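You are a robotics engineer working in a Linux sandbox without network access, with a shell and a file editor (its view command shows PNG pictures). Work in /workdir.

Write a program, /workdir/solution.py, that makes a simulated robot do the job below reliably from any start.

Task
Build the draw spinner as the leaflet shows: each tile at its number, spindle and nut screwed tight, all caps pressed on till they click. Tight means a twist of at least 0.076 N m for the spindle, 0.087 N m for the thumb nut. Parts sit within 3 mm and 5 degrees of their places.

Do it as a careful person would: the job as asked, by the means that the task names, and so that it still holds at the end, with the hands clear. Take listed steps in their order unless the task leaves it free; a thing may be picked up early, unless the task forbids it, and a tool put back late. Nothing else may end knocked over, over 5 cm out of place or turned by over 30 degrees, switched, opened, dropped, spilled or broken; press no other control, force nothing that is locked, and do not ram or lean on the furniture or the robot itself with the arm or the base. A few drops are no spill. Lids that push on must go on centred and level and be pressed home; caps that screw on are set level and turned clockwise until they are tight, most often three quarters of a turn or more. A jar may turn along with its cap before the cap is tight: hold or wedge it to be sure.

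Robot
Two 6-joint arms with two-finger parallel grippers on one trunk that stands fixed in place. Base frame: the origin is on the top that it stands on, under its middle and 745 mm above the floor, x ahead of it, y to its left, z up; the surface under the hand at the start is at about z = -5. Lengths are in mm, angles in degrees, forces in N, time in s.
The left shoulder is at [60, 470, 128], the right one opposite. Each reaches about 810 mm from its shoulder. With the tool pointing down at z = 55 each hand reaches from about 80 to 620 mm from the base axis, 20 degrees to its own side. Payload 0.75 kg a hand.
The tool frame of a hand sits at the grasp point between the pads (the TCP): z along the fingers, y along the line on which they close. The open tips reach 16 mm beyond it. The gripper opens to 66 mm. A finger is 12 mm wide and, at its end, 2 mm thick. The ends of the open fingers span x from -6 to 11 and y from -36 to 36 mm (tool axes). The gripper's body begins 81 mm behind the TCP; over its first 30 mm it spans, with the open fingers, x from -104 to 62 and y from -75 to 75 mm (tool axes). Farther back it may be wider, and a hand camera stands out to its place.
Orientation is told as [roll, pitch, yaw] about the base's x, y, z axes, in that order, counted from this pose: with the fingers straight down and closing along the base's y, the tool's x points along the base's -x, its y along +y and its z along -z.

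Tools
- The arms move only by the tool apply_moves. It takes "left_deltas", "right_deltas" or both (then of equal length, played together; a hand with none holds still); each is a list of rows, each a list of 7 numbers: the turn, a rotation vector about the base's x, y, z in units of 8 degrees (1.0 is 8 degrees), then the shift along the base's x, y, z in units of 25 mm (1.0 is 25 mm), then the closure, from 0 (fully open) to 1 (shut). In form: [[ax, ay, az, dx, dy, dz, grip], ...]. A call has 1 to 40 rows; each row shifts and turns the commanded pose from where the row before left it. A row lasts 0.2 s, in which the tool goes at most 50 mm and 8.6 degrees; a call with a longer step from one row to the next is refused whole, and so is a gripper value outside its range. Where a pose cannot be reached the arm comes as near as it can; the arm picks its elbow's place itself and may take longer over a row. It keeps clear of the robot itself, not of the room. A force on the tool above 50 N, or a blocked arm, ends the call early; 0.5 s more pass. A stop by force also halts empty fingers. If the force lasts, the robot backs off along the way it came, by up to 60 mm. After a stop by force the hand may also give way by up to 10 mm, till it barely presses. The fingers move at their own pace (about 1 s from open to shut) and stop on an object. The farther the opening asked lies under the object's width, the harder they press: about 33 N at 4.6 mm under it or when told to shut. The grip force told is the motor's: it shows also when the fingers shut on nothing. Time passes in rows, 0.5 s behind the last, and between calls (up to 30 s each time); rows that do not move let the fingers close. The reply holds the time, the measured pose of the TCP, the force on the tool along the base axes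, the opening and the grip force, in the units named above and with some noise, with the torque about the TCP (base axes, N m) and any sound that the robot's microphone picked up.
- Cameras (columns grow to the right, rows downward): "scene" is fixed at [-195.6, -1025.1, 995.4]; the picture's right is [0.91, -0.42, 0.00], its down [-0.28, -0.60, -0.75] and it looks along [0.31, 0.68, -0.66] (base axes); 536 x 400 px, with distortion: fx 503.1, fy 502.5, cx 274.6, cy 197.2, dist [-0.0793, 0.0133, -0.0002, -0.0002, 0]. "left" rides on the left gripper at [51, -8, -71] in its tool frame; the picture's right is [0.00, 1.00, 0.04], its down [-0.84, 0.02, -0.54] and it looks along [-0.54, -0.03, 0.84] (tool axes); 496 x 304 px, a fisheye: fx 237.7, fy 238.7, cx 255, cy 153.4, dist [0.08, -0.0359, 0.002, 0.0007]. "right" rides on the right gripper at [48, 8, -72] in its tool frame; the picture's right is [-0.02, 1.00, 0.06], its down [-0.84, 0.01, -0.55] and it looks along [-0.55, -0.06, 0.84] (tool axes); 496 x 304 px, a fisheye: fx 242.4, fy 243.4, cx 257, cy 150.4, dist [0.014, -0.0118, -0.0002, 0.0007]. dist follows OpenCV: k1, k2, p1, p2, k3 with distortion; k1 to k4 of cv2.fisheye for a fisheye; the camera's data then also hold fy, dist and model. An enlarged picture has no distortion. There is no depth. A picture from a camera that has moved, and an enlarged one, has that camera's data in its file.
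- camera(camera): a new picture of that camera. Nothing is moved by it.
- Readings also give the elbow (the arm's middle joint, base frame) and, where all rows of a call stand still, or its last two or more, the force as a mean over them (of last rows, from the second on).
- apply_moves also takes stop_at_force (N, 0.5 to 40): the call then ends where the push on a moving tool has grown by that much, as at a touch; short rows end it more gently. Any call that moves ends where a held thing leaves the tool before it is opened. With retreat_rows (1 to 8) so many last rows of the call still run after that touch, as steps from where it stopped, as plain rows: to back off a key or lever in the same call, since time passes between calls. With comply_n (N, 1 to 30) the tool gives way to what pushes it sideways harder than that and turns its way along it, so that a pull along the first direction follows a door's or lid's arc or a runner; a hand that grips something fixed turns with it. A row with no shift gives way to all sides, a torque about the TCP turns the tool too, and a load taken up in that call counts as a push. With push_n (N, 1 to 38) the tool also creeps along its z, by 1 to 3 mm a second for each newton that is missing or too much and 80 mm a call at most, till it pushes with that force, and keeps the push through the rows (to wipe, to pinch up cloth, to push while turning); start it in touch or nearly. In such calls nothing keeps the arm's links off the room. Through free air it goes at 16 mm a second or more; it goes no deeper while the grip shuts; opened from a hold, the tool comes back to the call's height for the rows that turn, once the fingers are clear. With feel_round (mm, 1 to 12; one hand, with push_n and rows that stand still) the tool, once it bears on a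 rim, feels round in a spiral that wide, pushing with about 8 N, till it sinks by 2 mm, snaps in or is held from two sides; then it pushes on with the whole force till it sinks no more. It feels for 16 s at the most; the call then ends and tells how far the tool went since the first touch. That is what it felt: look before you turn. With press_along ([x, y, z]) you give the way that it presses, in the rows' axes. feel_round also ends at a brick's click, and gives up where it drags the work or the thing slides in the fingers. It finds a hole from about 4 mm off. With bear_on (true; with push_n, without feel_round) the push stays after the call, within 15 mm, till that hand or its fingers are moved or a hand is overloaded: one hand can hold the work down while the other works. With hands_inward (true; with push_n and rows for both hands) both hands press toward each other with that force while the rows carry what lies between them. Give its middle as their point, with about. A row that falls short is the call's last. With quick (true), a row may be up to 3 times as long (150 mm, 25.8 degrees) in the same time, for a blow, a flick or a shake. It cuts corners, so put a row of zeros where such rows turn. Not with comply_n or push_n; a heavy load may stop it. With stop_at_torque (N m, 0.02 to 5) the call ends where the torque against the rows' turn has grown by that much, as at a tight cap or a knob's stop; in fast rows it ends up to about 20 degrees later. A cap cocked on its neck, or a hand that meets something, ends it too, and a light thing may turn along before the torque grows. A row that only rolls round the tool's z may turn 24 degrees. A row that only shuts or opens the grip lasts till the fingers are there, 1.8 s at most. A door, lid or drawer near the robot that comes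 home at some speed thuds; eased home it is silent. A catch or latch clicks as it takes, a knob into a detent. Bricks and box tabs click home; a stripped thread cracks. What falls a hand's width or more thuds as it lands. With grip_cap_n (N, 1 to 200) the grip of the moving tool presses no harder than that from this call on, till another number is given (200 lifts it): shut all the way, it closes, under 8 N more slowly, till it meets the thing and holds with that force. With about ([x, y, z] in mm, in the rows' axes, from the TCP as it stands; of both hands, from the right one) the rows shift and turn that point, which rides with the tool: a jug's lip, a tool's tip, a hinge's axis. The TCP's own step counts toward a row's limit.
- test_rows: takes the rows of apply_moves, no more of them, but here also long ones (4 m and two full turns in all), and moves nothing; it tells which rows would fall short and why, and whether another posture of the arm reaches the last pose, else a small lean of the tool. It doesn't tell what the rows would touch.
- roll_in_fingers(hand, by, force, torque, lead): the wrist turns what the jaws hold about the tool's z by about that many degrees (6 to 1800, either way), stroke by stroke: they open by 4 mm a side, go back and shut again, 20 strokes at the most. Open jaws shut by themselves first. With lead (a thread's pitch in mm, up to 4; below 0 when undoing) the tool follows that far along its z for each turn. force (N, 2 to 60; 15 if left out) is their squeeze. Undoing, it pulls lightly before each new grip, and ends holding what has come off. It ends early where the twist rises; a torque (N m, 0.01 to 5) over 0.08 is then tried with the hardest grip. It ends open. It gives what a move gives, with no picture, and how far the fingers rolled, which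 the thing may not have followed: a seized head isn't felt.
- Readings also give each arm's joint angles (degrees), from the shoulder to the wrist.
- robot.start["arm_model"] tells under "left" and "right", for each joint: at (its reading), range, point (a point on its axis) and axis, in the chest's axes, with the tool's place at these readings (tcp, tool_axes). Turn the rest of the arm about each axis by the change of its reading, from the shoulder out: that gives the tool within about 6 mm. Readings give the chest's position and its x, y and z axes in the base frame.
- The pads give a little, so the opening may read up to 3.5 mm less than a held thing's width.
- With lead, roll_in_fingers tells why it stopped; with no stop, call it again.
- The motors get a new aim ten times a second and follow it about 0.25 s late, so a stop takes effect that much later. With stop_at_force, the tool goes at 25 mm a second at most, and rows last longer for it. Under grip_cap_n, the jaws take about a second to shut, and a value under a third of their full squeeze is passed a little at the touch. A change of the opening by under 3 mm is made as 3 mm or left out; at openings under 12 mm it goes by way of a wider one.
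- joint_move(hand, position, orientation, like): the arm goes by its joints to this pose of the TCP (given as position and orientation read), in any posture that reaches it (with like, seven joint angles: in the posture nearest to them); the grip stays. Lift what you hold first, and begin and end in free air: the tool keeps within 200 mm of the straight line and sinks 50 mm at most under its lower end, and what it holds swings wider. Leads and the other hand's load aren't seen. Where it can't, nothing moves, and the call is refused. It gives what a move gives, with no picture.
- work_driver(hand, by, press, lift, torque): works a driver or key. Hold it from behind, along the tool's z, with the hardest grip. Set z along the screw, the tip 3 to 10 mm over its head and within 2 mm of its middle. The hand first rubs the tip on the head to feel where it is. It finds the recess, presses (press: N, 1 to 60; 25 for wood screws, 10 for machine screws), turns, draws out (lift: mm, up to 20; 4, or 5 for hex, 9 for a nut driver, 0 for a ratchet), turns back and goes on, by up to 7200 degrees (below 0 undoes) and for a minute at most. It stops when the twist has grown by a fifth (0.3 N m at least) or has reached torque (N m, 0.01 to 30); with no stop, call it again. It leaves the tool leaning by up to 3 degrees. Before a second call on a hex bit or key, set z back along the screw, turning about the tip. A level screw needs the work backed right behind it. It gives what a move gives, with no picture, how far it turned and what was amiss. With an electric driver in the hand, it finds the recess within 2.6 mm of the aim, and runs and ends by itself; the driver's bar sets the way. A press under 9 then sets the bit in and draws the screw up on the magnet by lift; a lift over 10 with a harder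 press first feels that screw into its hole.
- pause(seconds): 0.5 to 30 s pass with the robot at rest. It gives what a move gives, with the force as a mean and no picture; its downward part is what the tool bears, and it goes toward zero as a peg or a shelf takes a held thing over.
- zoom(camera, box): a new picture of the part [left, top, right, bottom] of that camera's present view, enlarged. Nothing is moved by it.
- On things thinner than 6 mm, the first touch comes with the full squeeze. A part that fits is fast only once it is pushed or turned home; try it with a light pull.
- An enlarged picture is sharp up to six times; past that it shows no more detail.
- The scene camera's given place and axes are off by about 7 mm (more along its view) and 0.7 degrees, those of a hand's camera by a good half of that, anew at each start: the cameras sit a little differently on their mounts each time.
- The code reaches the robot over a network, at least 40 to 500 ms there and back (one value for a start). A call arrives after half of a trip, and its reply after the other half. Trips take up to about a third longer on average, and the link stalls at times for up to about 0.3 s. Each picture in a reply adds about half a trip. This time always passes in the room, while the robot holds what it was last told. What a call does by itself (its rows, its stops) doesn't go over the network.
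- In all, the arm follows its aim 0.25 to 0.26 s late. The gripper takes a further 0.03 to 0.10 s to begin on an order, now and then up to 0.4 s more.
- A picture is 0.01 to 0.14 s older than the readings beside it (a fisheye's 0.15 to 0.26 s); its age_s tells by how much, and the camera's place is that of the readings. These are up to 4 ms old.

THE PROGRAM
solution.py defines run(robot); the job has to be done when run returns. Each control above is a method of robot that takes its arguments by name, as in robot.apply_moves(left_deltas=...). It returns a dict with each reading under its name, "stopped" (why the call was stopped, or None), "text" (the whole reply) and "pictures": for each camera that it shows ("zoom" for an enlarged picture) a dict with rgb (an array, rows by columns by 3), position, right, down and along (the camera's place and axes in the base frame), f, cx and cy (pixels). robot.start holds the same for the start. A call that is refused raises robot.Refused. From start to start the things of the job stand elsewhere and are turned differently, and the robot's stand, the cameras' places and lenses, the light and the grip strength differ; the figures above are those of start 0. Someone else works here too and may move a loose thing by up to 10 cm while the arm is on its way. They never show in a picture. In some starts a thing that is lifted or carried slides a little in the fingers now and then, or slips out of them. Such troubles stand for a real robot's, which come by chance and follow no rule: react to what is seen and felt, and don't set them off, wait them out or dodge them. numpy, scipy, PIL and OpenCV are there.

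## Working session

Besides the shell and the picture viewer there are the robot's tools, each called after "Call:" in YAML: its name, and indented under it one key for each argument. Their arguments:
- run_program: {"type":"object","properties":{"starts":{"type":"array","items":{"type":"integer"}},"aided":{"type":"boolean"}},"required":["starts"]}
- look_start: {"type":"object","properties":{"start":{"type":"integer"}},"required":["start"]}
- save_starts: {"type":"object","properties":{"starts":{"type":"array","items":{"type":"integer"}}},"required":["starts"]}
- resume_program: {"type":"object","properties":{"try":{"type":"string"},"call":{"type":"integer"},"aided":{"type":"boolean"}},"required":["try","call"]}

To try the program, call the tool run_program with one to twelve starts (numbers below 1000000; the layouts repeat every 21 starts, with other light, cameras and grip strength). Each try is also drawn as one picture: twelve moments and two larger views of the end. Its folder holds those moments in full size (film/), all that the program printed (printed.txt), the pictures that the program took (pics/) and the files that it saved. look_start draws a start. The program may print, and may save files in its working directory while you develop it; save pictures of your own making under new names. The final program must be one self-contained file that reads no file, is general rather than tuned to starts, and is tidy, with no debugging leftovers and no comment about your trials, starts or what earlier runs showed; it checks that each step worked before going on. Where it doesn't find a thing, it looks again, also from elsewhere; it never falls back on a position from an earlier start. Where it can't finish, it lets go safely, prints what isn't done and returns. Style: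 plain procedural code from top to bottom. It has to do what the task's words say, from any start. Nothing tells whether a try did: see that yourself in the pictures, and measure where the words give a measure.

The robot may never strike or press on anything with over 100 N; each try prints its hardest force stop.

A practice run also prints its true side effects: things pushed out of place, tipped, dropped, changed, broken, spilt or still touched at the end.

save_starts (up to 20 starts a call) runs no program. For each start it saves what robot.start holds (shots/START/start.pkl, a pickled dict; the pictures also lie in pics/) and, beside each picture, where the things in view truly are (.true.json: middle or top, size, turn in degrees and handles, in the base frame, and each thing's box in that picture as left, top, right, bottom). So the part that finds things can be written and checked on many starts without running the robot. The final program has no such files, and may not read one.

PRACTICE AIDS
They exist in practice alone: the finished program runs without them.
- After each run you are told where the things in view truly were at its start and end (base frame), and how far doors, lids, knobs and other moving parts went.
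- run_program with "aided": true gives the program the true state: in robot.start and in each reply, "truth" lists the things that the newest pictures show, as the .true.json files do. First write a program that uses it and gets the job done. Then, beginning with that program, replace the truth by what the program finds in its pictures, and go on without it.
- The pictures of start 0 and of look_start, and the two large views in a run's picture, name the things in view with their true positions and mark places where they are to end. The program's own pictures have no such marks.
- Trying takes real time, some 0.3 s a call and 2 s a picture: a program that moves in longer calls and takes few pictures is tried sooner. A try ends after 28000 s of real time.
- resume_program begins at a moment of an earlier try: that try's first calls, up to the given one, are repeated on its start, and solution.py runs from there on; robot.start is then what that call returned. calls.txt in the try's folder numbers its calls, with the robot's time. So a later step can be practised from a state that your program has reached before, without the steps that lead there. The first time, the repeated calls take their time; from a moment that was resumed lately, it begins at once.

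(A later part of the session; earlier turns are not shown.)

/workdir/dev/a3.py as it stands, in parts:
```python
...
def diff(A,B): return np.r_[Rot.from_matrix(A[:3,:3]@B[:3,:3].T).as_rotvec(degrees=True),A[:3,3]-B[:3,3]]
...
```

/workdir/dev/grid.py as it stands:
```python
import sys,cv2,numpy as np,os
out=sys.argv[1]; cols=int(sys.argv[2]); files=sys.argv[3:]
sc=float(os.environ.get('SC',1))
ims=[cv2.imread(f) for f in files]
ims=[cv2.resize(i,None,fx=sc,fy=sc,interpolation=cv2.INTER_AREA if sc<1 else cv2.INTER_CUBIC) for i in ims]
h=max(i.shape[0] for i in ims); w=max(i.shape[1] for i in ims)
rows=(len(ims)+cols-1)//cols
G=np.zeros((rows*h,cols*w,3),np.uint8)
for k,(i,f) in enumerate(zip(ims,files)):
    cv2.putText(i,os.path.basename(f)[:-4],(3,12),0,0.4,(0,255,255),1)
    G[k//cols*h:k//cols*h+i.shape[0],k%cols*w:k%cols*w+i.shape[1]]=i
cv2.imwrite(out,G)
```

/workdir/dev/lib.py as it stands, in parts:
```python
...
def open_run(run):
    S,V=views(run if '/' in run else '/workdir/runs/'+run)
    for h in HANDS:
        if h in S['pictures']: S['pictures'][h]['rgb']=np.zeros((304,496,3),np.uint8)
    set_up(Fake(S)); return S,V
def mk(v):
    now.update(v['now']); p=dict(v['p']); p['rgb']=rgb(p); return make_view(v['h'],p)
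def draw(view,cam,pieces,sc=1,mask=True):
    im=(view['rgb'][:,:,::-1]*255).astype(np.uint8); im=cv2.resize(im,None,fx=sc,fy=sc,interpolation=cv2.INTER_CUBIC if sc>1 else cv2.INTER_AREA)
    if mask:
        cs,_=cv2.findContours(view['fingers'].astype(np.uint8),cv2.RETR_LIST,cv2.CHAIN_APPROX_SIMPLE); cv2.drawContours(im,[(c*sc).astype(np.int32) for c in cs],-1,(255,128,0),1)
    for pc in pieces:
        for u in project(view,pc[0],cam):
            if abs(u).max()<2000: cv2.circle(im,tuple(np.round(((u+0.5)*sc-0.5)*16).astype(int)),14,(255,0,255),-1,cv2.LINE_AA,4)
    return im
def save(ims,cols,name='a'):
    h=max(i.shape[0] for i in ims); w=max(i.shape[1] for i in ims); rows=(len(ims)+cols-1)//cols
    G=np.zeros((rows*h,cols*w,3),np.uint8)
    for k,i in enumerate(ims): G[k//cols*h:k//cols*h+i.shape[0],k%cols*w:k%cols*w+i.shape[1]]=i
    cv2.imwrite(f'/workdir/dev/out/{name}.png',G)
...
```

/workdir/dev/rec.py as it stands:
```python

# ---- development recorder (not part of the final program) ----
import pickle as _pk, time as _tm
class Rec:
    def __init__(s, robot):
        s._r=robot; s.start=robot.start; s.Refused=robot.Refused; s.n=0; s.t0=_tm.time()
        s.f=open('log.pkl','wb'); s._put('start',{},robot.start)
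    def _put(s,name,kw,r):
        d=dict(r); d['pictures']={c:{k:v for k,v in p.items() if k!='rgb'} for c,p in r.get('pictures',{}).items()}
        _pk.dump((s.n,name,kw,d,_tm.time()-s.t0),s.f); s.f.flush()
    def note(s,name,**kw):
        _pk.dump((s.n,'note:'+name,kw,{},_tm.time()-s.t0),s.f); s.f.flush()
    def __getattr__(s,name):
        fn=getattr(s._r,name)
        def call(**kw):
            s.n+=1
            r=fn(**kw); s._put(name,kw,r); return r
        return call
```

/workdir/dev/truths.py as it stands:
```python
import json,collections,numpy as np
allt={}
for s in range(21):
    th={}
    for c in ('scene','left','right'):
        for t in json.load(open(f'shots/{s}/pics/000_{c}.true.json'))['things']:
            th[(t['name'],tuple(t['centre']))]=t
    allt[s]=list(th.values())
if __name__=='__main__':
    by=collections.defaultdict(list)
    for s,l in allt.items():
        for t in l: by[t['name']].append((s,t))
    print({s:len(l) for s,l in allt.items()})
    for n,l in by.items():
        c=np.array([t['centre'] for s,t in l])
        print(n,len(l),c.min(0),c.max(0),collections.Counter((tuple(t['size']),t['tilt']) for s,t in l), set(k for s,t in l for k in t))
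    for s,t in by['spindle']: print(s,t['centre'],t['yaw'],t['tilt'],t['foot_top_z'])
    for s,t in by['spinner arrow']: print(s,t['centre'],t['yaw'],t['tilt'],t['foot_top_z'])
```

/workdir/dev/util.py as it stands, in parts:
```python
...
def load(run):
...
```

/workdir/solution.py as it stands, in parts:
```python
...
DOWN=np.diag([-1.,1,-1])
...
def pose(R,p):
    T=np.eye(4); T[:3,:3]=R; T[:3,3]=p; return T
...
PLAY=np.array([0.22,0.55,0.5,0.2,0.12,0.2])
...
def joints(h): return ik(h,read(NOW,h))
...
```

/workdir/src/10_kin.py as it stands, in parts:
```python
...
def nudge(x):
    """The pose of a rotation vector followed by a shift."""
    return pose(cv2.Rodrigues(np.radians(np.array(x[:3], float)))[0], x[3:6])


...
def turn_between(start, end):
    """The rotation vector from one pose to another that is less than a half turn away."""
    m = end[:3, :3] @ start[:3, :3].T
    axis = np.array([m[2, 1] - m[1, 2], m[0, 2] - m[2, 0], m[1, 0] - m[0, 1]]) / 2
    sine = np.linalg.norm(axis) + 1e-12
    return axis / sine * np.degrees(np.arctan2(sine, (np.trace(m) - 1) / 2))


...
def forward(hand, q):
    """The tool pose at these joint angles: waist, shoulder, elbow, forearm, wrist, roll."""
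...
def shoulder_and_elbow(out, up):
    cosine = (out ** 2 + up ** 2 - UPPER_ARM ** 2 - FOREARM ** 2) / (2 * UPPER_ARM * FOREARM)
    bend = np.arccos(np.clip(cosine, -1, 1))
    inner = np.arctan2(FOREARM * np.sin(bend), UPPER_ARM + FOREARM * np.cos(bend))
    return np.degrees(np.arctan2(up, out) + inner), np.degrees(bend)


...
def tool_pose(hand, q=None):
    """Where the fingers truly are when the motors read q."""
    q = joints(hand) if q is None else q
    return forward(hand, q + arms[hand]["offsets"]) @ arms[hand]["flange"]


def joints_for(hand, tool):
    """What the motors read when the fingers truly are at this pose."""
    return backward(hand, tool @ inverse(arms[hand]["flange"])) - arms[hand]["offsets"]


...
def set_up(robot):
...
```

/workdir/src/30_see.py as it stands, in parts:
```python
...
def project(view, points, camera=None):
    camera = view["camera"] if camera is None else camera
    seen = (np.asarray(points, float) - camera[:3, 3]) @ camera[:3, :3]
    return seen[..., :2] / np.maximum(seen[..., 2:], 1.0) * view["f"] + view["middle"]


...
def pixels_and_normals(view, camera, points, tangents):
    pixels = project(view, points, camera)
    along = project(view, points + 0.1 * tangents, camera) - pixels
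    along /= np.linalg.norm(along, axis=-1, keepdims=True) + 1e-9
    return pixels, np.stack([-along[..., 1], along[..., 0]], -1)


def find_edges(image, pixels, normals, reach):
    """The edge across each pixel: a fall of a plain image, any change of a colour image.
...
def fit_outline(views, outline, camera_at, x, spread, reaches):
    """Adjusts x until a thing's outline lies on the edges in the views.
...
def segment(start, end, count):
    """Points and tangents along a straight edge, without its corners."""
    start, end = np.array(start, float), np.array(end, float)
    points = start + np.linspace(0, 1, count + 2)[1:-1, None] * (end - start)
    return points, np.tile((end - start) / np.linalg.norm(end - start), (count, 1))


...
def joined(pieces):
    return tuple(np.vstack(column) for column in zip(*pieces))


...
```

View /workdir/dev/out/a.png

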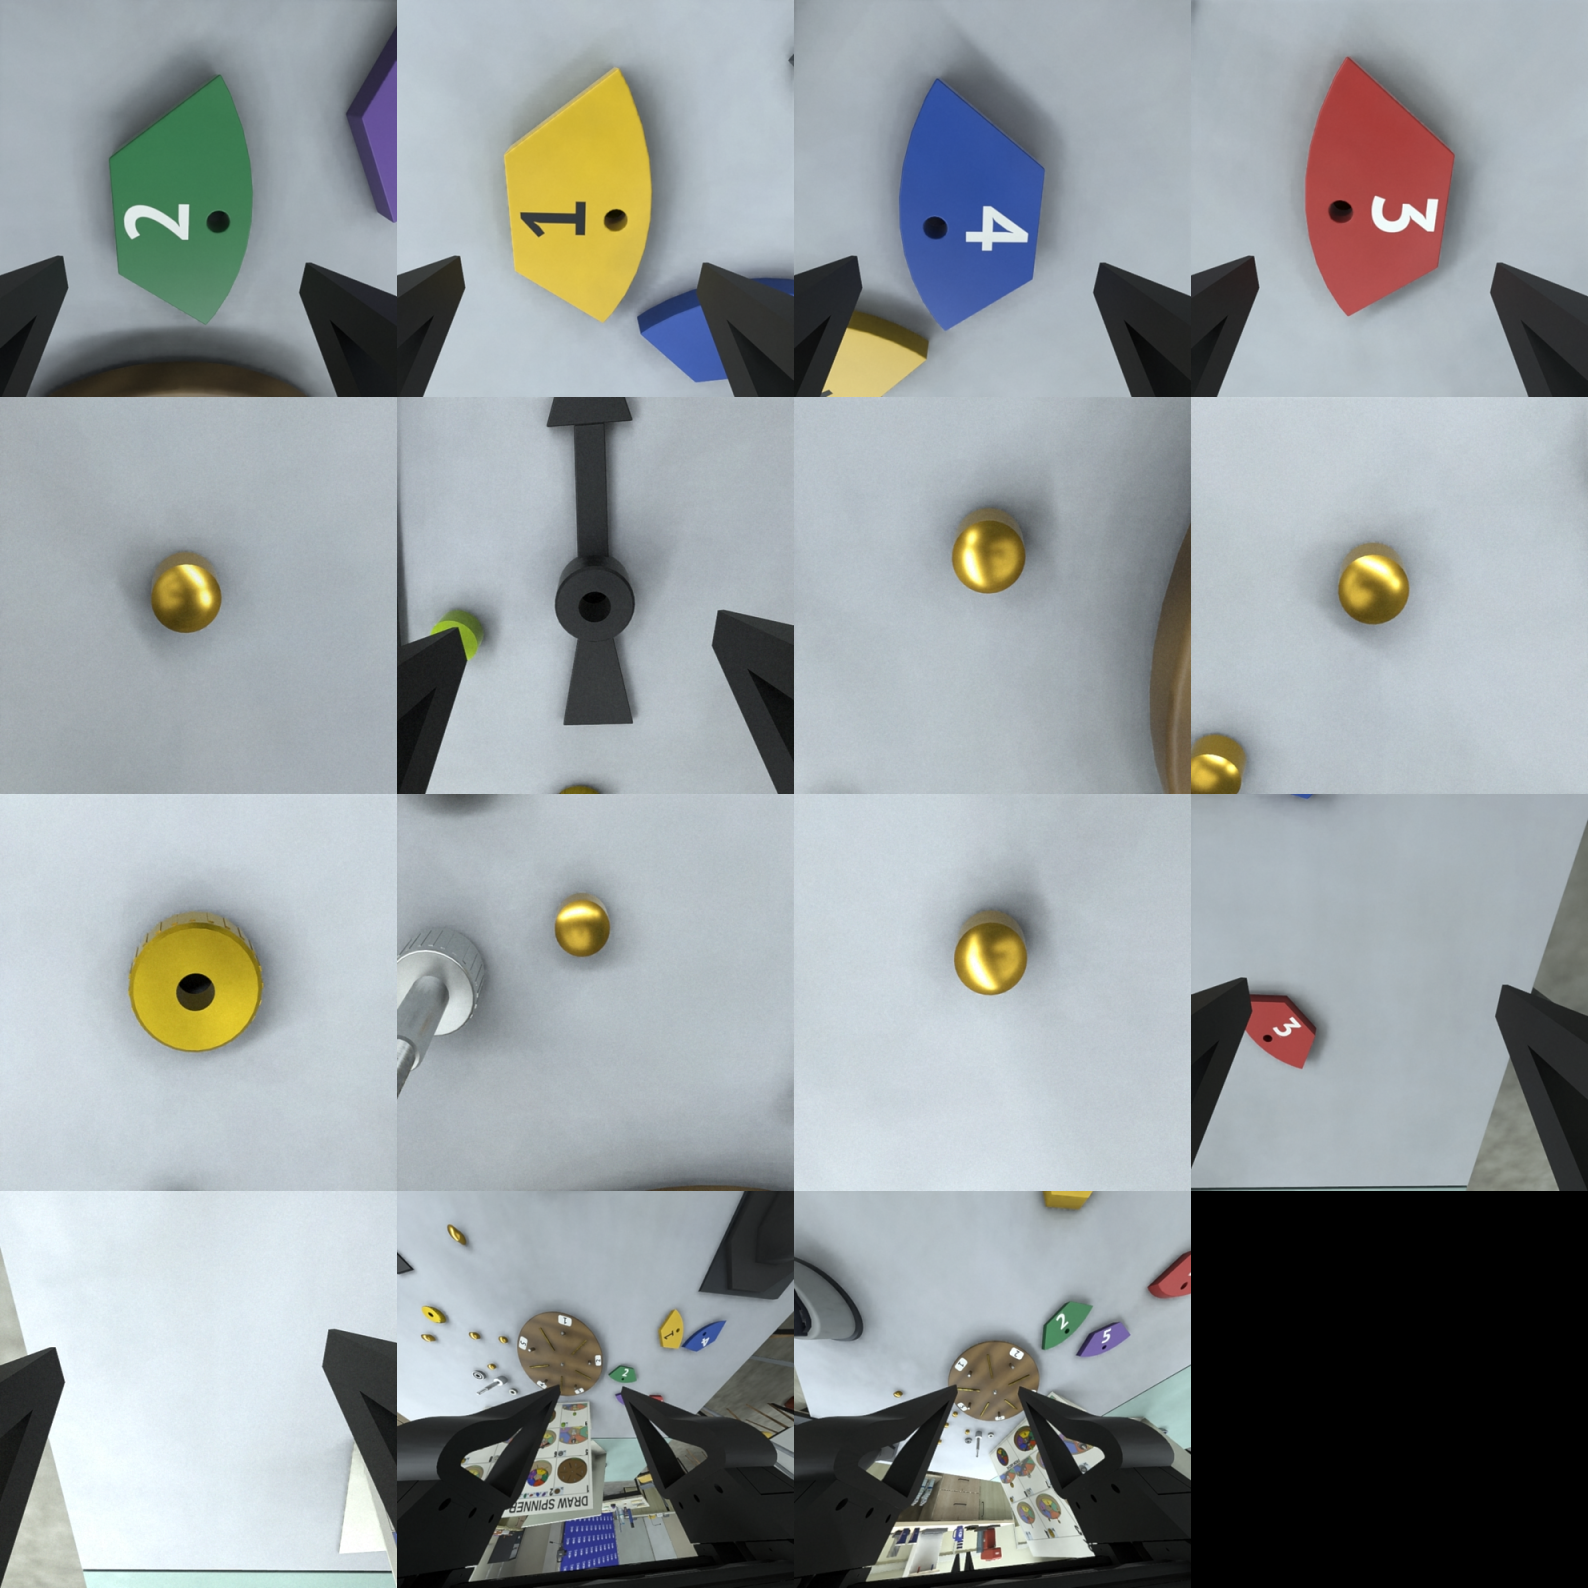

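```bash
cd /workdir/dev && cat > c1.py <<'E'
import lib
from lib import *
lib.FINGER_PIECES=[]
def corners(g):
    # rear outer near, tip outer near, tip inner near, tip inner far, rear inner far
    return np.array([(g[0],g[1],-10),(g[2],g[3],g[10]),(g[4],g[5],g[10]),(g[6],g[7],g[11]),(g[8],g[9],-29)])
def finger(g,w,side):
    c=corners(g)+[0,w/2,0]
    P,t=joined([segment(c[0],c[1],14),segment(c[1],c[2],1),segment(c[2],c[3],6),segment(c[3],c[4],20)]); return P*[1,side,1],t*[1,side,1]*side
g0=np.array([12.2,13.5,5.1,1.5,5.1,0,-5.1,0,-17.4,4.3,16,16,0]); g=g0.copy(); N=len(g)
data=[]
for st in range(12):
    S,V=open_run(f'009_start{st}')
    for h in HANDS:
        vs=[mk(v) for v in V if v['tag']=='fingers' and v['h']==h]
        for v in vs: v['dark']=-np.minimum(v['rgb'].mean(2),0.6); del v['fingers']; v['rgb']=v['rgb'] if st==7 else None
        data.append([vs,arms[h]['told_mount'],np.zeros(6)])
for it in range(4):
    M=[]
    for d in data:
        vs,mount,x=d
        ol=lambda v,eye:[(*finger(g,v['opening'],s),v['dark'],0.03) for s in (1,-1)]
        x,c=fit_outline(vs,ol,lambda v,x:mount@nudge(x),x,[.5]*3+[6]*3,(50,30,15,8,4) if it==0 else (8,4,2)); d[2]=x
        m=[]
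        for v in vs:
            for s in (1,-1):
                P,t=finger(g,v['opening'],s); px,n=pixels_and_normals(v,mount@nudge(x),P,t); o,stg,vis=find_edges(v['dark'],px,n,8 if it==0 else 3); m.append((v,s,px+o[:,None]*n,n,vis&(stg>0.03)))
        M.append(m)
    def res(z):
        out=[];pri=[]
        for k,(d,m) in enumerate(zip(data,M)):
            x=z[N+6*k:N+6+6*k]; cam=d[1]@nudge(x)
            out+=[(((project(v,finger(z,v['opening'],s)[0],cam)-q)*n).sum(1)[ok]+z[12])/0.5 for v,s,q,n,ok in m]; pri+=[x/([.3]*3+[3]*3)]
        e=np.concatenate(out); X=z[N:].reshape(-1,6)
        return np.r_[np.sign(e)*np.sqrt(np.log1p(e**2))/3,np.concatenate(pri),X.mean(0)[:3]/0.01,(z[:N]-g0)/np.r_[[10]*12,0.5],(z[2]-z[4])/0.2]
    s=least_squares(res,np.r_[g,np.concatenate([d[2] for d in data])],max_nfev=8,x_scale='jac'); g=s.x[:N]
    for k,d in enumerate(data): d[2]=s.x[N+6*k:N+6+6*k]
    print(np.round(g,2).tolist(),np.median(abs(s.fun))*1.48*.5*3)
X=np.array([d[2] for d in data]); print(X.mean(0), X.std(0)); print(corners(g)); print(X)
save([draw(v,d[1]@nudge(d[2]),[finger(g,v['opening'],s) for s in (1,-1)],1,False) for d in data[14:15] for v in d[0]],3)
E
time python3 c1.py
```

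```text
[14.01, 13.59, 8.86, 1.56, 8.89, -0.03, -1.05, -0.12, -17.54, 4.52, 16.45, 16.25, -0.19] 0.28533321767869485
[14.0, 13.4, 8.84, 1.58, 8.88, -0.03, -1.05, -0.12, -17.52, 4.5, 16.27, 16.03, -0.19] 0.2850478426554288
[13.99, 13.4, 8.84, 1.57, 8.89, -0.03, -1.05, -0.12, -17.53, 4.51, 16.26, 16.02, -0.19] 0.28541324562609904
[13.98, 13.43, 8.85, 1.56, 8.89, -0.03, -1.05, -0.12, -17.53, 4.5, 16.25, 16.02, -0.2] 0.2844923589859444
[-0.    0.01  0.03 -0.53  0.21 -0.23] [0.14 0.18 0.21 1.91 2.55 3.64]
[[ 13.98  13.43 -10.  ]
 [  8.85   1.56  16.25]
 [  8.89  -0.03  16.25]
 [ -1.05  -0.12  16.02]
 [-17.53   4.5  -29.  ]]
[[-0.24  0.06 -0.08 -0.21  0.39  6.21]
 [ 0.07 -0.21  0.12 -0.92  3.03 -0.02]
 [ 0.18  0.09 -0.18 -4.2  -6.83 -4.46]
 [ 0.05 -0.08 -0.    0.85  0.56  5.84]
 [ 0.14 -0.2  -0.25  0.36  1.26 -6.17]
 [-0.03 -0.06  0.44 -2.09 -0.35  2.26]
 [-0.02  0.06 -0.2   1.34  0.98 -2.45]
 [ 0.1  -0.12  0.24 -1.09  4.89  3.01]
 [-0.06  0.07 -0.11 -1.03 -2.91  2.  ]
 [ 0.18 -0.19  0.22 -5.29  0.58 -0.57]
 [ 0.27  0.24 -0.35  0.83  0.08 -1.  ]
 [ 0.06  0.51  0.03  1.19 -0.96  0.5 ]
 [-0.02  0.04 -0.17 -2.9   0.37  6.32]
 [ 0.08 -0.03  0.05  0.51 -1.3  -5.75]
 [ 0.08  0.02 -0.03  1.15 -1.28 -4.89]
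 [ 0.06 -0.01 -0.06  2.23  3.92  1.93]
 [ 0.02  0.22  0.31  2.67 -0.89  0.93]
 [-0.19 -0.38  0.29 -1.04  5.17 -2.63]
 [-0.42  0.25 -0.15 -0.13  1.37 -1.92]
 [-0.04 -0.06  0.3  -1.51 -2.86 -2.77]
 [-0.08 -0.01 -0.07 -1.33 -0.18 -3.38]
 [-0.04 -0.18  0.36 -2.75  0.59  3.54]
 [-0.02  0.17 -0.12  1.08 -2.27  1.84]
 [-0.12 -0.06  0.16 -0.42  1.76 -3.89]]
real	0m54.557s
user	1m0.242s
sys	0m0.224s
```

View /workdir/dev/out/a.png

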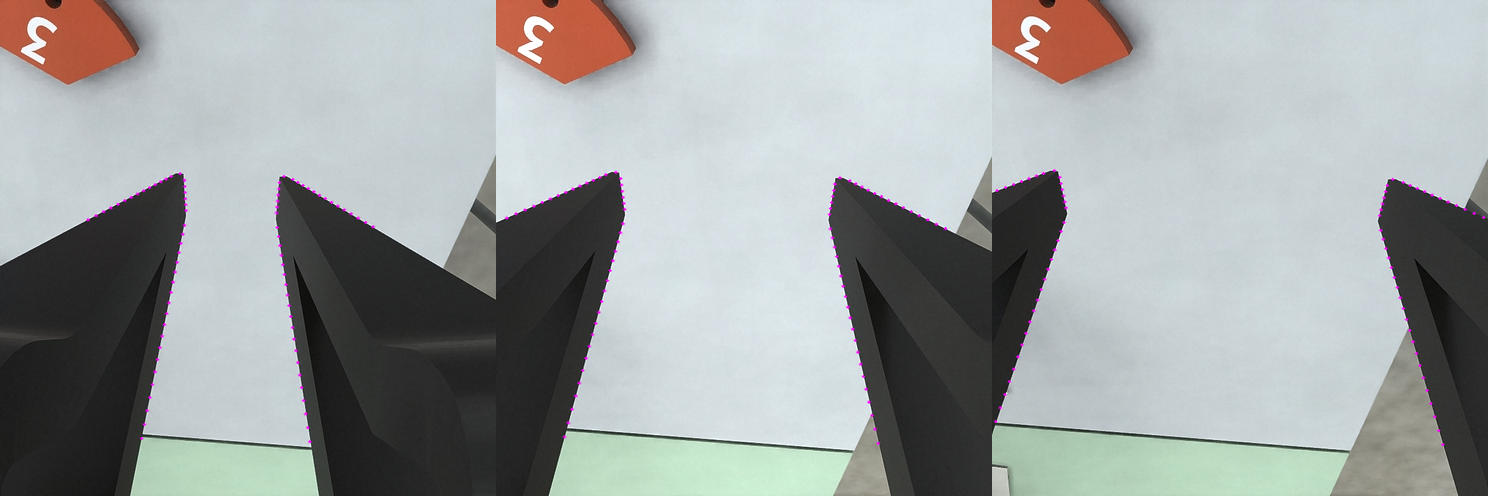

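```bash
cd /workdir/dev && cat > c2.py <<'E'
import lib
from lib import *
lib.FINGER_PIECES=[]
import collections
by=collections.defaultdict(list)
for st in range(12):
    S,V=open_run(f'009_start{st}')
    for v in V:
        if v['tag']=='close': by[v['note']['thing']['name']].append(draw(mk(v),None,[],1,False)[40:400,68:428])
print({k:len(v) for k,v in by.items()})
ims=[]
for k in by:
    if 'tile' in k or 'stud' in k or 'arrow' in k or 'nut' in k: continue
    ims+=[cv2.resize(i,(300,300),interpolation=cv2.INTER_AREA) for i in (by[k]*3)[:5]]
save(ims,5)
E
python3 c2.py; cd ..; python3 dev/truths.py | sed -n 2,16p | cut -c1-150
```

```text
{'yellow team tile': 9, 'spinner arrow': 8, 'green team tile': 7, 'brass stud cap': 49, 'white spacer': 7, 'thumb nut': 7, 'ball bearing': 8, 'purple team tile': 10, 'spindle': 8, 'red team tile': 8, 'blue team tile': 5, 'green end cap': 6}
yellow team tile 21 [ 137. -234.   -2.] [474. 483.   7.] Counter({((106.0, 56.0, 14.0), 0): 21}) {'yaw', 'tilt', 'foot_top_z', 'centre', 'box', 'name'
green team tile 21 [ 121. -373.   -2.] [541. 398.   7.] Counter({((106.0, 56.0, 14.0), 0): 21}) {'yaw', 'tilt', 'foot_top_z', 'centre', 'box', 'name',
red team tile 21 [ -14. -266.   -2.] [513. 458.   7.] Counter({((106.0, 56.0, 14.0), 0): 21}) {'yaw', 'tilt', 'foot_top_z', 'centre', 'box', 'name', '
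blue team tile 21 [  83. -367.   -2.] [560. 437.   7.] Counter({((106.0, 56.0, 14.0), 0): 21}) {'yaw', 'tilt', 'foot_top_z', 'centre', 'box', 'name', 
purple team tile 21 [  84. -551.   -2.] [531. 417.   7.] Counter({((106.0, 56.0, 14.0), 0): 21}) {'yaw', 'tilt', 'foot_top_z', 'centre', 'box', 'name'
ball bearing 21 [ 145. -524.   -4.] [479. 100.   5.] Counter({((30.0, 29.0, 10.0), 0): 21}) {'yaw', 'tilt', 'foot_top_z', 'centre', 'box', 'name', 'si
spinner arrow 21 [  21. -492.    1.] [573. 474.  10.] Counter({((158.0, 36.0, 20.0), 0): 21}) {'yaw', 'tilt', 'foot_top_z', 'centre', 'box', 'name', '
white spacer 21 [  45. -459.   -4.] [524. -87.   5.] Counter({((24.0, 23.0, 10.0), 0): 21}) {'yaw', 'tilt', 'foot_top_z', 'centre', 'box', 'name', 'si
brass stud cap 104 [  32. -521.   -3.] [505. 156.   7.] Counter({((16.0, 16.0, 14.0), 0): 104}) {'yaw', 'tilt', 'foot_top_z', 'centre', 'box', 'name',
spindle 21 [ 275. -292.    0.] [ 500. -100.   41.] Counter({((26.0, 26.0, 88.0), 98): 16, ((26.0, 26.0, 88.0), 0): 5}) {'yaw', 'tilt', 'foot_top_z', '
thumb nut 21 [  70. -520.   -3.] [482.  74.   6.] Counter({((30.0, 29.0, 12.0), 0): 21}) {'yaw', 'tilt', 'foot_top_z', 'centre', 'box', 'name', 'size'
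green end cap 21 [  64. -461.   -1.] [ 350. -198.    8.] Counter({((20.0, 20.0, 17.0), 0): 21}) {'yaw', 'tilt', 'foot_top_z', 'centre', 'box', 'name',
spinner base 1 [ 331. -128.   23.] [ 331. -128.   23.] Counter({((240.0, 240.0, 47.0), 0): 1}) {'yaw', 'tilt', 'foot_top_z', 'centre', 'box', 'name', 
0 [418.0, -234.0, 39.0] -88.0 0 [-5.0, 83.0]
1 [394.0, -100.0, 1.0] -11.0 98 [-18.0, 20.0]
```

View /workdir/dev/out/a.png

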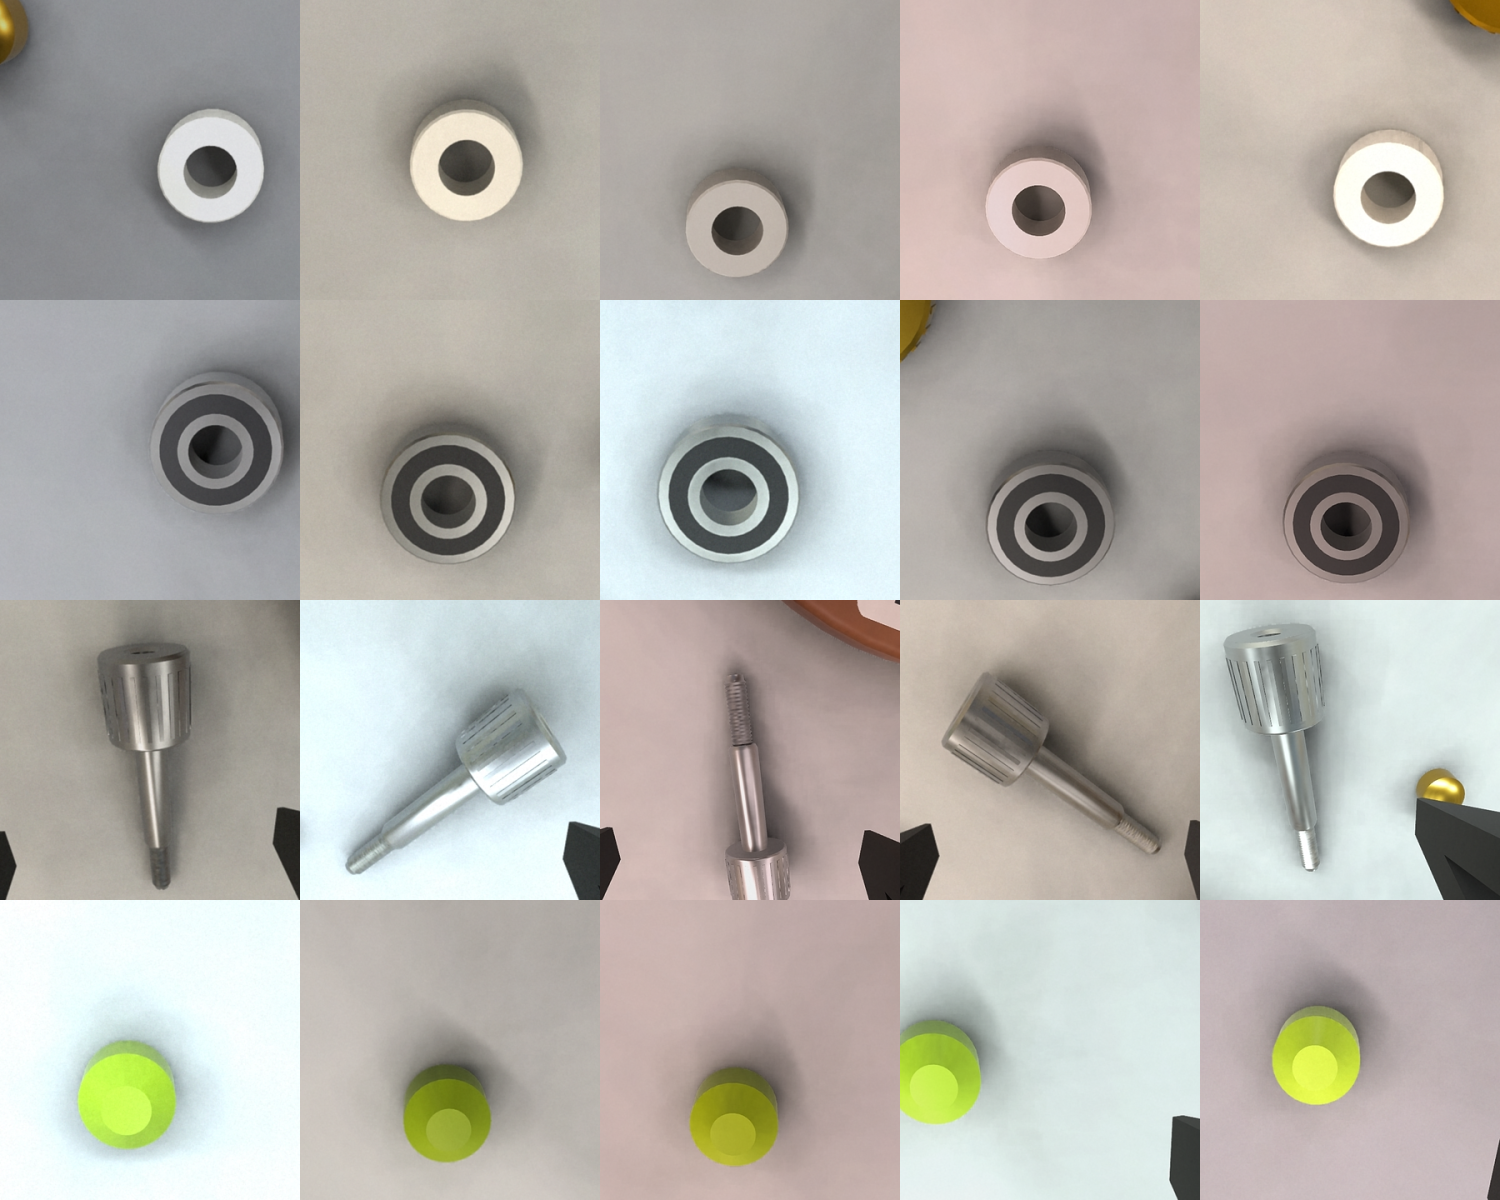

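```bash
cd /workdir && cat dev/ex2.py; cat > src/20_move.py <<'E'
# ---------------------------------------------------------------- moving

def joint_path(start, end, count):
    """Joint angles along which the wrist swings round the shoulder and rises evenly."""
    def polar(q):
        lift, fore = np.radians([q[1], q[1] - q[2]])
        return [q[0], UPPER_ARM * np.cos(lift) + FOREARM * np.cos(fore),
                UPPER_ARM * np.sin(lift) + FOREARM * np.sin(fore), q[3], q[4] + q[2] - q[1], q[5]]

    path = np.linspace(polar(start), polar(end), count + 1)
    path[:, 1], path[:, 2] = shoulder_and_elbow(path[:, 1], path[:, 2])
    path[:, 4] += path[:, 1] - path[:, 2]
    return path


def rows_through(hand, aims):
    tools = [forward(hand, q) for q in [arms[hand]["aim"], *aims]]
    return np.array([(*turn_between(a, b) / 8, *(b - a)[:3, 3] / 25, arms[hand]["closure"])
                     for a, b in zip(tools, tools[1:])])


def move(robot, hand, tool, step=35.0, touching=False, **options):
    """Takes the fingers to a pose, aiming each joint ahead by its play."""
    start, end = joints(hand), joints_for(hand, tool)
    for count in itertools.count(1):
        path = joint_path(start, end, count)
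        aims = path[1:] + PLAY * np.clip(np.diff(path, axis=0) * count / 0.1, -1, 1)
        rows = rows_through(hand, [*aims, aims[-1]])
        if (np.linalg.norm(rows[:, :3], axis=1).max() < 1.05
                and np.linalg.norm(rows[:, 3:6], axis=1).max() < 1.95
                and np.linalg.norm(rows[:, 3:6], axis=1).sum() * 25 < step * count):
            break
    now.update(robot.apply_moves(**{hand + "_deltas": rows.tolist()}, **options))
    reached = joints(hand)
    lag = np.where(abs(reached - start) > 0.25, aims[-1] - end,
                   np.clip(aims[-1] - reached, -PLAY, PLAY))
    arms[hand]["aim"] = aims[-1] if touching else reached + lag


def set_fingers(robot, hand, opening, **options):
    arms[hand]["closure"] = float(np.clip(1 - opening / FULL_OPENING, 0, 1))
    rows = [[0, 0, 0, 0, 0, 0, arms[hand]["closure"]]] * 3
    now.update(robot.apply_moves(**{hand + "_deltas": rows}, **options))


E
cat > dev/mk.sh <<'E'
#!/bin/sh
# usage: dev/mk.sh [extra files...]  -> builds solution.py
cd /workdir; cat src/*.py "$@" > solution.py; python3 -m py_compile solution.py && wc -l solution.py
E
chmod +x dev/mk.sh
cat > dev/ex4.py <<'E'
def run(robot):
    robot=Rec(robot); set_up(robot)
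    for h,p in (('left',(330,470,250)),('right',(330,-30,200))):
        move(robot,h,pose(DOWN,[*tool_pose(h)[:2,3],250])); move(robot,h,pose(DOWN,p))
    def go(rows,tag,**kw):
        now.update(robot.apply_moves(right_deltas=rows,**kw)); robot.note('p',tag=tag,p=now['right_position'],f=now['right_force'],q=joints('right'))
    Z=[0]*7
    for n in (1,6):
        for k in range(16):
            go([[0,0,0,0,0,0.6/n,0]]*n+[Z],f'up{n}'); go([[0,0,0,0,0,-0.6/n,0]]*n+[Z],f'down{n}')
    for k in range(16): go([[0,0,0,0,0,0.2,0]]*3+[[0,0,0,0,0,-0.2,0]]*3+[Z],'both')
    for k in range(20): go([[0,0,0,0,0,-0.08,0]]+[Z],'creep')
    for k in range(20): go([[0,0,0,0,0,-0.01,0]]*4+[Z],'creep4')
    for k in range(8): go([Z,Z],'still')
    print(now['text'])
E
dev/mk.sh dev/rec.py dev/ex4.py
```

```text
def run(robot):
    robot=Rec(robot)
    H=('left','right')
    C={h:ik(h,read(robot.start,h)) for h in H}
    def to(goal,n,tag):
        rows={}
        for h in H:
            Ts=[fk(h,C[h]+(goal[h]-C[h])*k/n) for k in range(n+1)]
            rows[h+'_deltas']=[[float(x) for x in (*Rot.from_matrix(b[:3,:3]@a[:3,:3].T).as_rotvec(degrees=True)/8,*(b[:3,3]-a[:3,3])/25,0)] for a,b in zip(Ts,Ts[1:])]
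            C[h]=goal[h]
        r=robot.apply_moves(**rows); robot.note('cmd',tag=tag,**C)
    rng=np.random.default_rng(0)
    for rr,z in ((520,130),(380,130),(220,130)):
        q0={h:ik(h,pose(DOWN,SHOULDER[h]*[1,1,0]+[rr,0,z])) for h in H}
        to(q0,16,'far')
        for a,n in ((3,3),(-3,3),(3,6),(-3,6),(3,2),(-3,2),(0,1),(0.4,1),(0.8,1),(1.2,1),(1.6,1),(1.3,1),(1.0,1),(0.7,1),(0.4,1),(0.1,1),(-0.2,1),(-0.5,1),(-0.8,1),(-0.8,1),(-0.8,10)):
            to({h:q0[h]+a*np.array([1,1,1,1,1,1]) for h in H},n,(a,n))
465 solution.py
```

Call:
run_program:
  starts: [19]
  aided: true

```text
start 19: the program ran to its end; ended at 225 s after 132 calls; force stops 0; side effects: none; picture: runs/010_start19/film.png
truly, at the start (base frame, mm): yellow team tile middle [429.0, 261.0, 7.0], turned 43.0 degrees; green team tile middle [154.0, 98.0, 7.0], turned 121.0 degrees; red team tile middle [458.0, 152.0, 7.0], turned -86.0 degrees; blue team tile middle [126.0, 308.0, 7.0], turned 45.0 degrees; purple team tile middle [471.0, -551.0, 7.0], turned -36.0 degrees; ball bearing middle [188.0, -524.0, 5.0], turned -55.0 degrees; spinner arrow middle [345.0, 133.0, 10.0], turned -103.0 degrees; white spacer middle [280.0, -372.0, 5.0], turned 112.0 degrees; brass stud cap middle [217.0, -318.0, 6.0], turned 91.0 degrees; brass stud cap middle [289.0, -296.0, 6.0], turned -71.0 degrees; brass stud cap middle [240.0, -396.0, 6.0], turned 82.0 degrees; brass stud cap middle [487.0, -245.0, 6.0], turned 6.0 degrees; spindle middle [407.0, -266.0, 9.0], turned -165.0 degrees; thumb nut middle [328.0, -360.0, 6.0], turned -96.0 degrees; green end cap middle [181.0, -369.0, 8.0], turned -50.0 degrees; spinner base middle [331.0, -128.0, 23.0], turned -47.0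 degrees
truly, at the end (base frame, mm): yellow team tile middle [429.0, 261.0, 7.0], turned 43.0 degrees; green team tile middle [154.0, 98.0, 7.0], turned 121.0 degrees; red team tile middle [458.0, 152.0, 7.0], turned -86.0 degrees; blue team tile middle [126.0, 308.0, 7.0], turned 45.0 degrees; purple team tile middle [471.0, -551.0, 7.0], turned -36.0 degrees; ball bearing middle [188.0, -524.0, 5.0], turned -55.0 degrees; spinner arrow middle [345.0, 133.0, 10.0], turned -103.0 degrees; white spacer middle [280.0, -372.0, 5.0], turned 112.0 degrees; brass stud cap middle [217.0, -318.0, 6.0], turned 91.0 degrees; brass stud cap middle [289.0, -296.0, 6.0], turned -71.0 degrees; brass stud cap middle [240.0, -396.0, 6.0], turned 82.0 degrees; spindle middle [407.0, -266.0, 9.0], turned -165.0 degrees; thumb nut middle [328.0, -360.0, 6.0], turned -96.0 degrees; green end cap middle [181.0, -369.0, 8.0], turned -50.0 degrees; spinner base middle [331.0, -128.0, 23.0], turned -47.0 degrees; leaflet middle [651.0, -112.0, 132.0], turned -84.0 degrees
time: 224.9
left_position: [328.6, 471.6, 257.2]
left_orientation: [-1.2, 0.1, 0.0]
left_force: [6.0, -0.8, 2.4]
left_mean force: [5.47, -1.1, 2.55]
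left_torque: [0.06, -0.08, 0.08]
left_width: 66.0
left_grip_force: 0.1
left_joint angles: [-1.2, -16.8, 0.0, 102.2, 1.2, 94.9, -1.1]
left_elbow: [30.1, 469.1, 431.9]
right_position: [328.3, -28.9, 134.4]
right_orientation: [-0.7, 0.4, 0.1]
right_force: [8.2, 13.3, 3.2]
right_mean force: [8.77, 13.84, 2.71]
right_torque: [-0.07, 0.11, -0.01]
right_width: 66.0
right_grip_force: 0.0
right_joint angles: [58.7, 34.5, 0.0, 56.9, 0.0, 89.4, 58.5]
right_elbow: [173.9, -283.1, 340.9]
right joints allow a turn about the tool's z of: [110.0, -230.0]
chest position: [0.0, 0.0, 128.0]
chest axes: [[1.0, 0.0, 0.0], [0.0, 1.0, 0.0], [0.0, 0.0, 1.0]]
```

```bash
cd /workdir/dev && cat > c3.py <<'E'
from util import *
import collections
L=load('010_start19'); by=collections.defaultdict(list)
for n,name,kw,r,t in L:
    if name=='note:p': by[kw['tag']].append(np.r_[kw['p'],kw['f']])
a=np.radians(58.7); R=np.array([[np.cos(a),np.sin(a),0],[-np.sin(a),np.cos(a),0],[0,0,1]])
np.set_printoptions(precision=1)
for k,v in by.items():
    v=np.array(v); p=(v[:,:3]-v[0,:3])@R.T
    print(k,'step sd',np.diff(p,axis=0).std(0).round(2).tolist(),'sd',p.std(0).round(2).tolist())
    if k[:2]!='up': print(p.T)
E
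python3 c3.py; grep -l leaflet ../runs/009_start*/pics/*.true.json | wc -l; grep -l "spinner base" ../runs/009_start*/pics/*.true.json | wc -l; ls ../runs/009_start0/pics | head -12
```

```text
up1 step sd [0.46, 0.14, 1.6] sd [0.44, 0.17, 1.14]
down1 step sd [0.56, 0.11, 1.44] sd [0.5, 0.09, 1.15]
[[ 0.  -0.5 -0.7 -1.5 -1.9 -1.2 -0.9 -1.  -1.  -1.  -1.3 -1.5 -0.6 -0.4 -1.3 -0.2]
 [ 0.   0.2  0.3  0.2  0.2  0.3  0.3  0.3  0.2  0.3  0.2  0.2  0.4  0.3  0.2  0.3]
 [ 0.  -0.4  0.1 -0.8  0.6  0.7  1.6 -0.3 -1.3 -1.4 -1.2 -1.4  1.1  2.7 -1.  -0.8]]
up6 step sd [0.59, 0.11, 1.18] sd [0.37, 0.08, 0.86]
down6 step sd [0.47, 0.21, 0.69] sd [0.37, 0.15, 0.56]
[[ 0.   0.8  1.   0.6  0.9  1.4  1.   0.   0.5  0.4  0.8  0.9  0.7  0.4  1.   1. ]
 [ 0.  -0.3 -0.3 -0.4 -0.1 -0.2 -0.2  0.  -0.  -0.5 -0.2 -0.3 -0.  -0.1 -0.3  0. ]
 [ 0.   0.3  0.5  1.  -0.3  0.1  0.4 -0.3  0.2 -0.3 -0.3  0.4  0.1 -0.3  0.1  1.9]]
both step sd [0.51, 0.18, 1.64] sd [0.36, 0.11, 1.16]
[[ 0.  -0.4 -1.  -0.7 -0.8 -1.  -0.9 -0.7 -0.5 -0.8 -1.  -0.6 -0.1 -0.8  0.2 -0.9]
 [ 0.  -0.3 -0.1 -0.3 -0.2 -0.3 -0.2 -0.3 -0.3 -0.2 -0.3 -0.4 -0.2 -0.  -0.5 -0.2]
 [ 0.  -2.5 -1.4  0.7 -0.2 -1.4 -0.8  0.8  0.6 -0.1 -2.3 -0.9  2.1 -0.3 -0.3 -1.4]]
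creep step sd [0.39, 0.15, 0.72] sd [0.34, 0.11, 11.18]
[[  0.    0.3  -0.2  -0.2   0.4   0.1   0.1  -0.1  -0.3   0.1   0.3   0.6   0.8  -0.4  -0.2  -0.1  -0.4  -0.6  -0.4   0.1]
 [  0.   -0.1  -0.1   0.1   0.1  -0.1  -0.2   0.   -0.1  -0.3  -0.2   0.    0.1   0.   -0.1  -0.1  -0.3  -0.   -0.1  -0.2]
 [  0.   -0.9  -3.8  -6.1  -6.5  -9.6 -12.2 -13.7 -16.3 -18.3 -20.  -21.7 -23.2 -25.1 -27.  -29.7 -31.7 -33.3 -33.9 -35.3]]
creep4 step sd [0.39, 0.12, 0.75] sd [0.3, 0.11, 4.47]
[[  0.    0.    0.2  -0.6  -0.1  -0.1   0.1   0.2  -0.3  -0.1   0.4   0.3   0.3  -0.7  -0.6  -0.2  -0.2   0.1   0.2  -0. ]
 [  0.    0.    0.   -0.2  -0.2  -0.2  -0.2  -0.2  -0.3  -0.3  -0.3  -0.3  -0.4  -0.1  -0.1  -0.1  -0.2  -0.2  -0.1  -0.4]
 [  0.    0.    0.   -1.5  -2.4  -2.4  -2.7  -2.7  -5.2  -5.3  -6.3  -7.9  -8.4 -10.1 -10.1 -10.4 -10.7 -11.7 -12.3 -14.2]]
still step sd [0.0, 0.0, 0.0] sd [0.0, 0.0, 0.0]
[[0. 0. 0. 0. 0. 0. 0. 0.]
 [0. 0. 0. 0. 0. 0. 0. 0.]
 [0. 0. 0. 0. 0. 0. 0. 0.]]
0
0
000_left.json
000_left.png
000_right.json
000_right.png
000_scene.json
000_scene.png
004_zoom.json
004_zoom.png
005_zoom.json
005_zoom.png
006_zoom.json
006_zoom.pnggrep: ../runs/009_start*/pics/*.true.json: No such file or directory
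grep: ../runs/009_start*/pics/*.true.json: No such file or directory
```

```bash
cd /workdir/dev && cat > c4.py <<'E'
import lib
from lib import *
for st in range(12):
    S,V=open_run(f'009_start{st}'); seen={}
    for v in V:
        for t in v['truth'] or []:
            if not any(k in t['name'] for k in ('tile','cap','nut','spacer','bearing','arrow','spindle')): seen[t['name']]=t
    print(st,[(k,t['centre'],t['size'],t['yaw'],t['tilt']) for k,t in seen.items()])
E
python3 c4.py; cd ..; SC=1 python3 dev/grid.py dev/out/a.png 3 shots/{1,2,6,8,13,20}/pics/000_scene.png
```

```text
0 []
1 []
2 []
3 []
4 []
5 []
6 []
7 []
8 []
9 []
10 []
11 []
```

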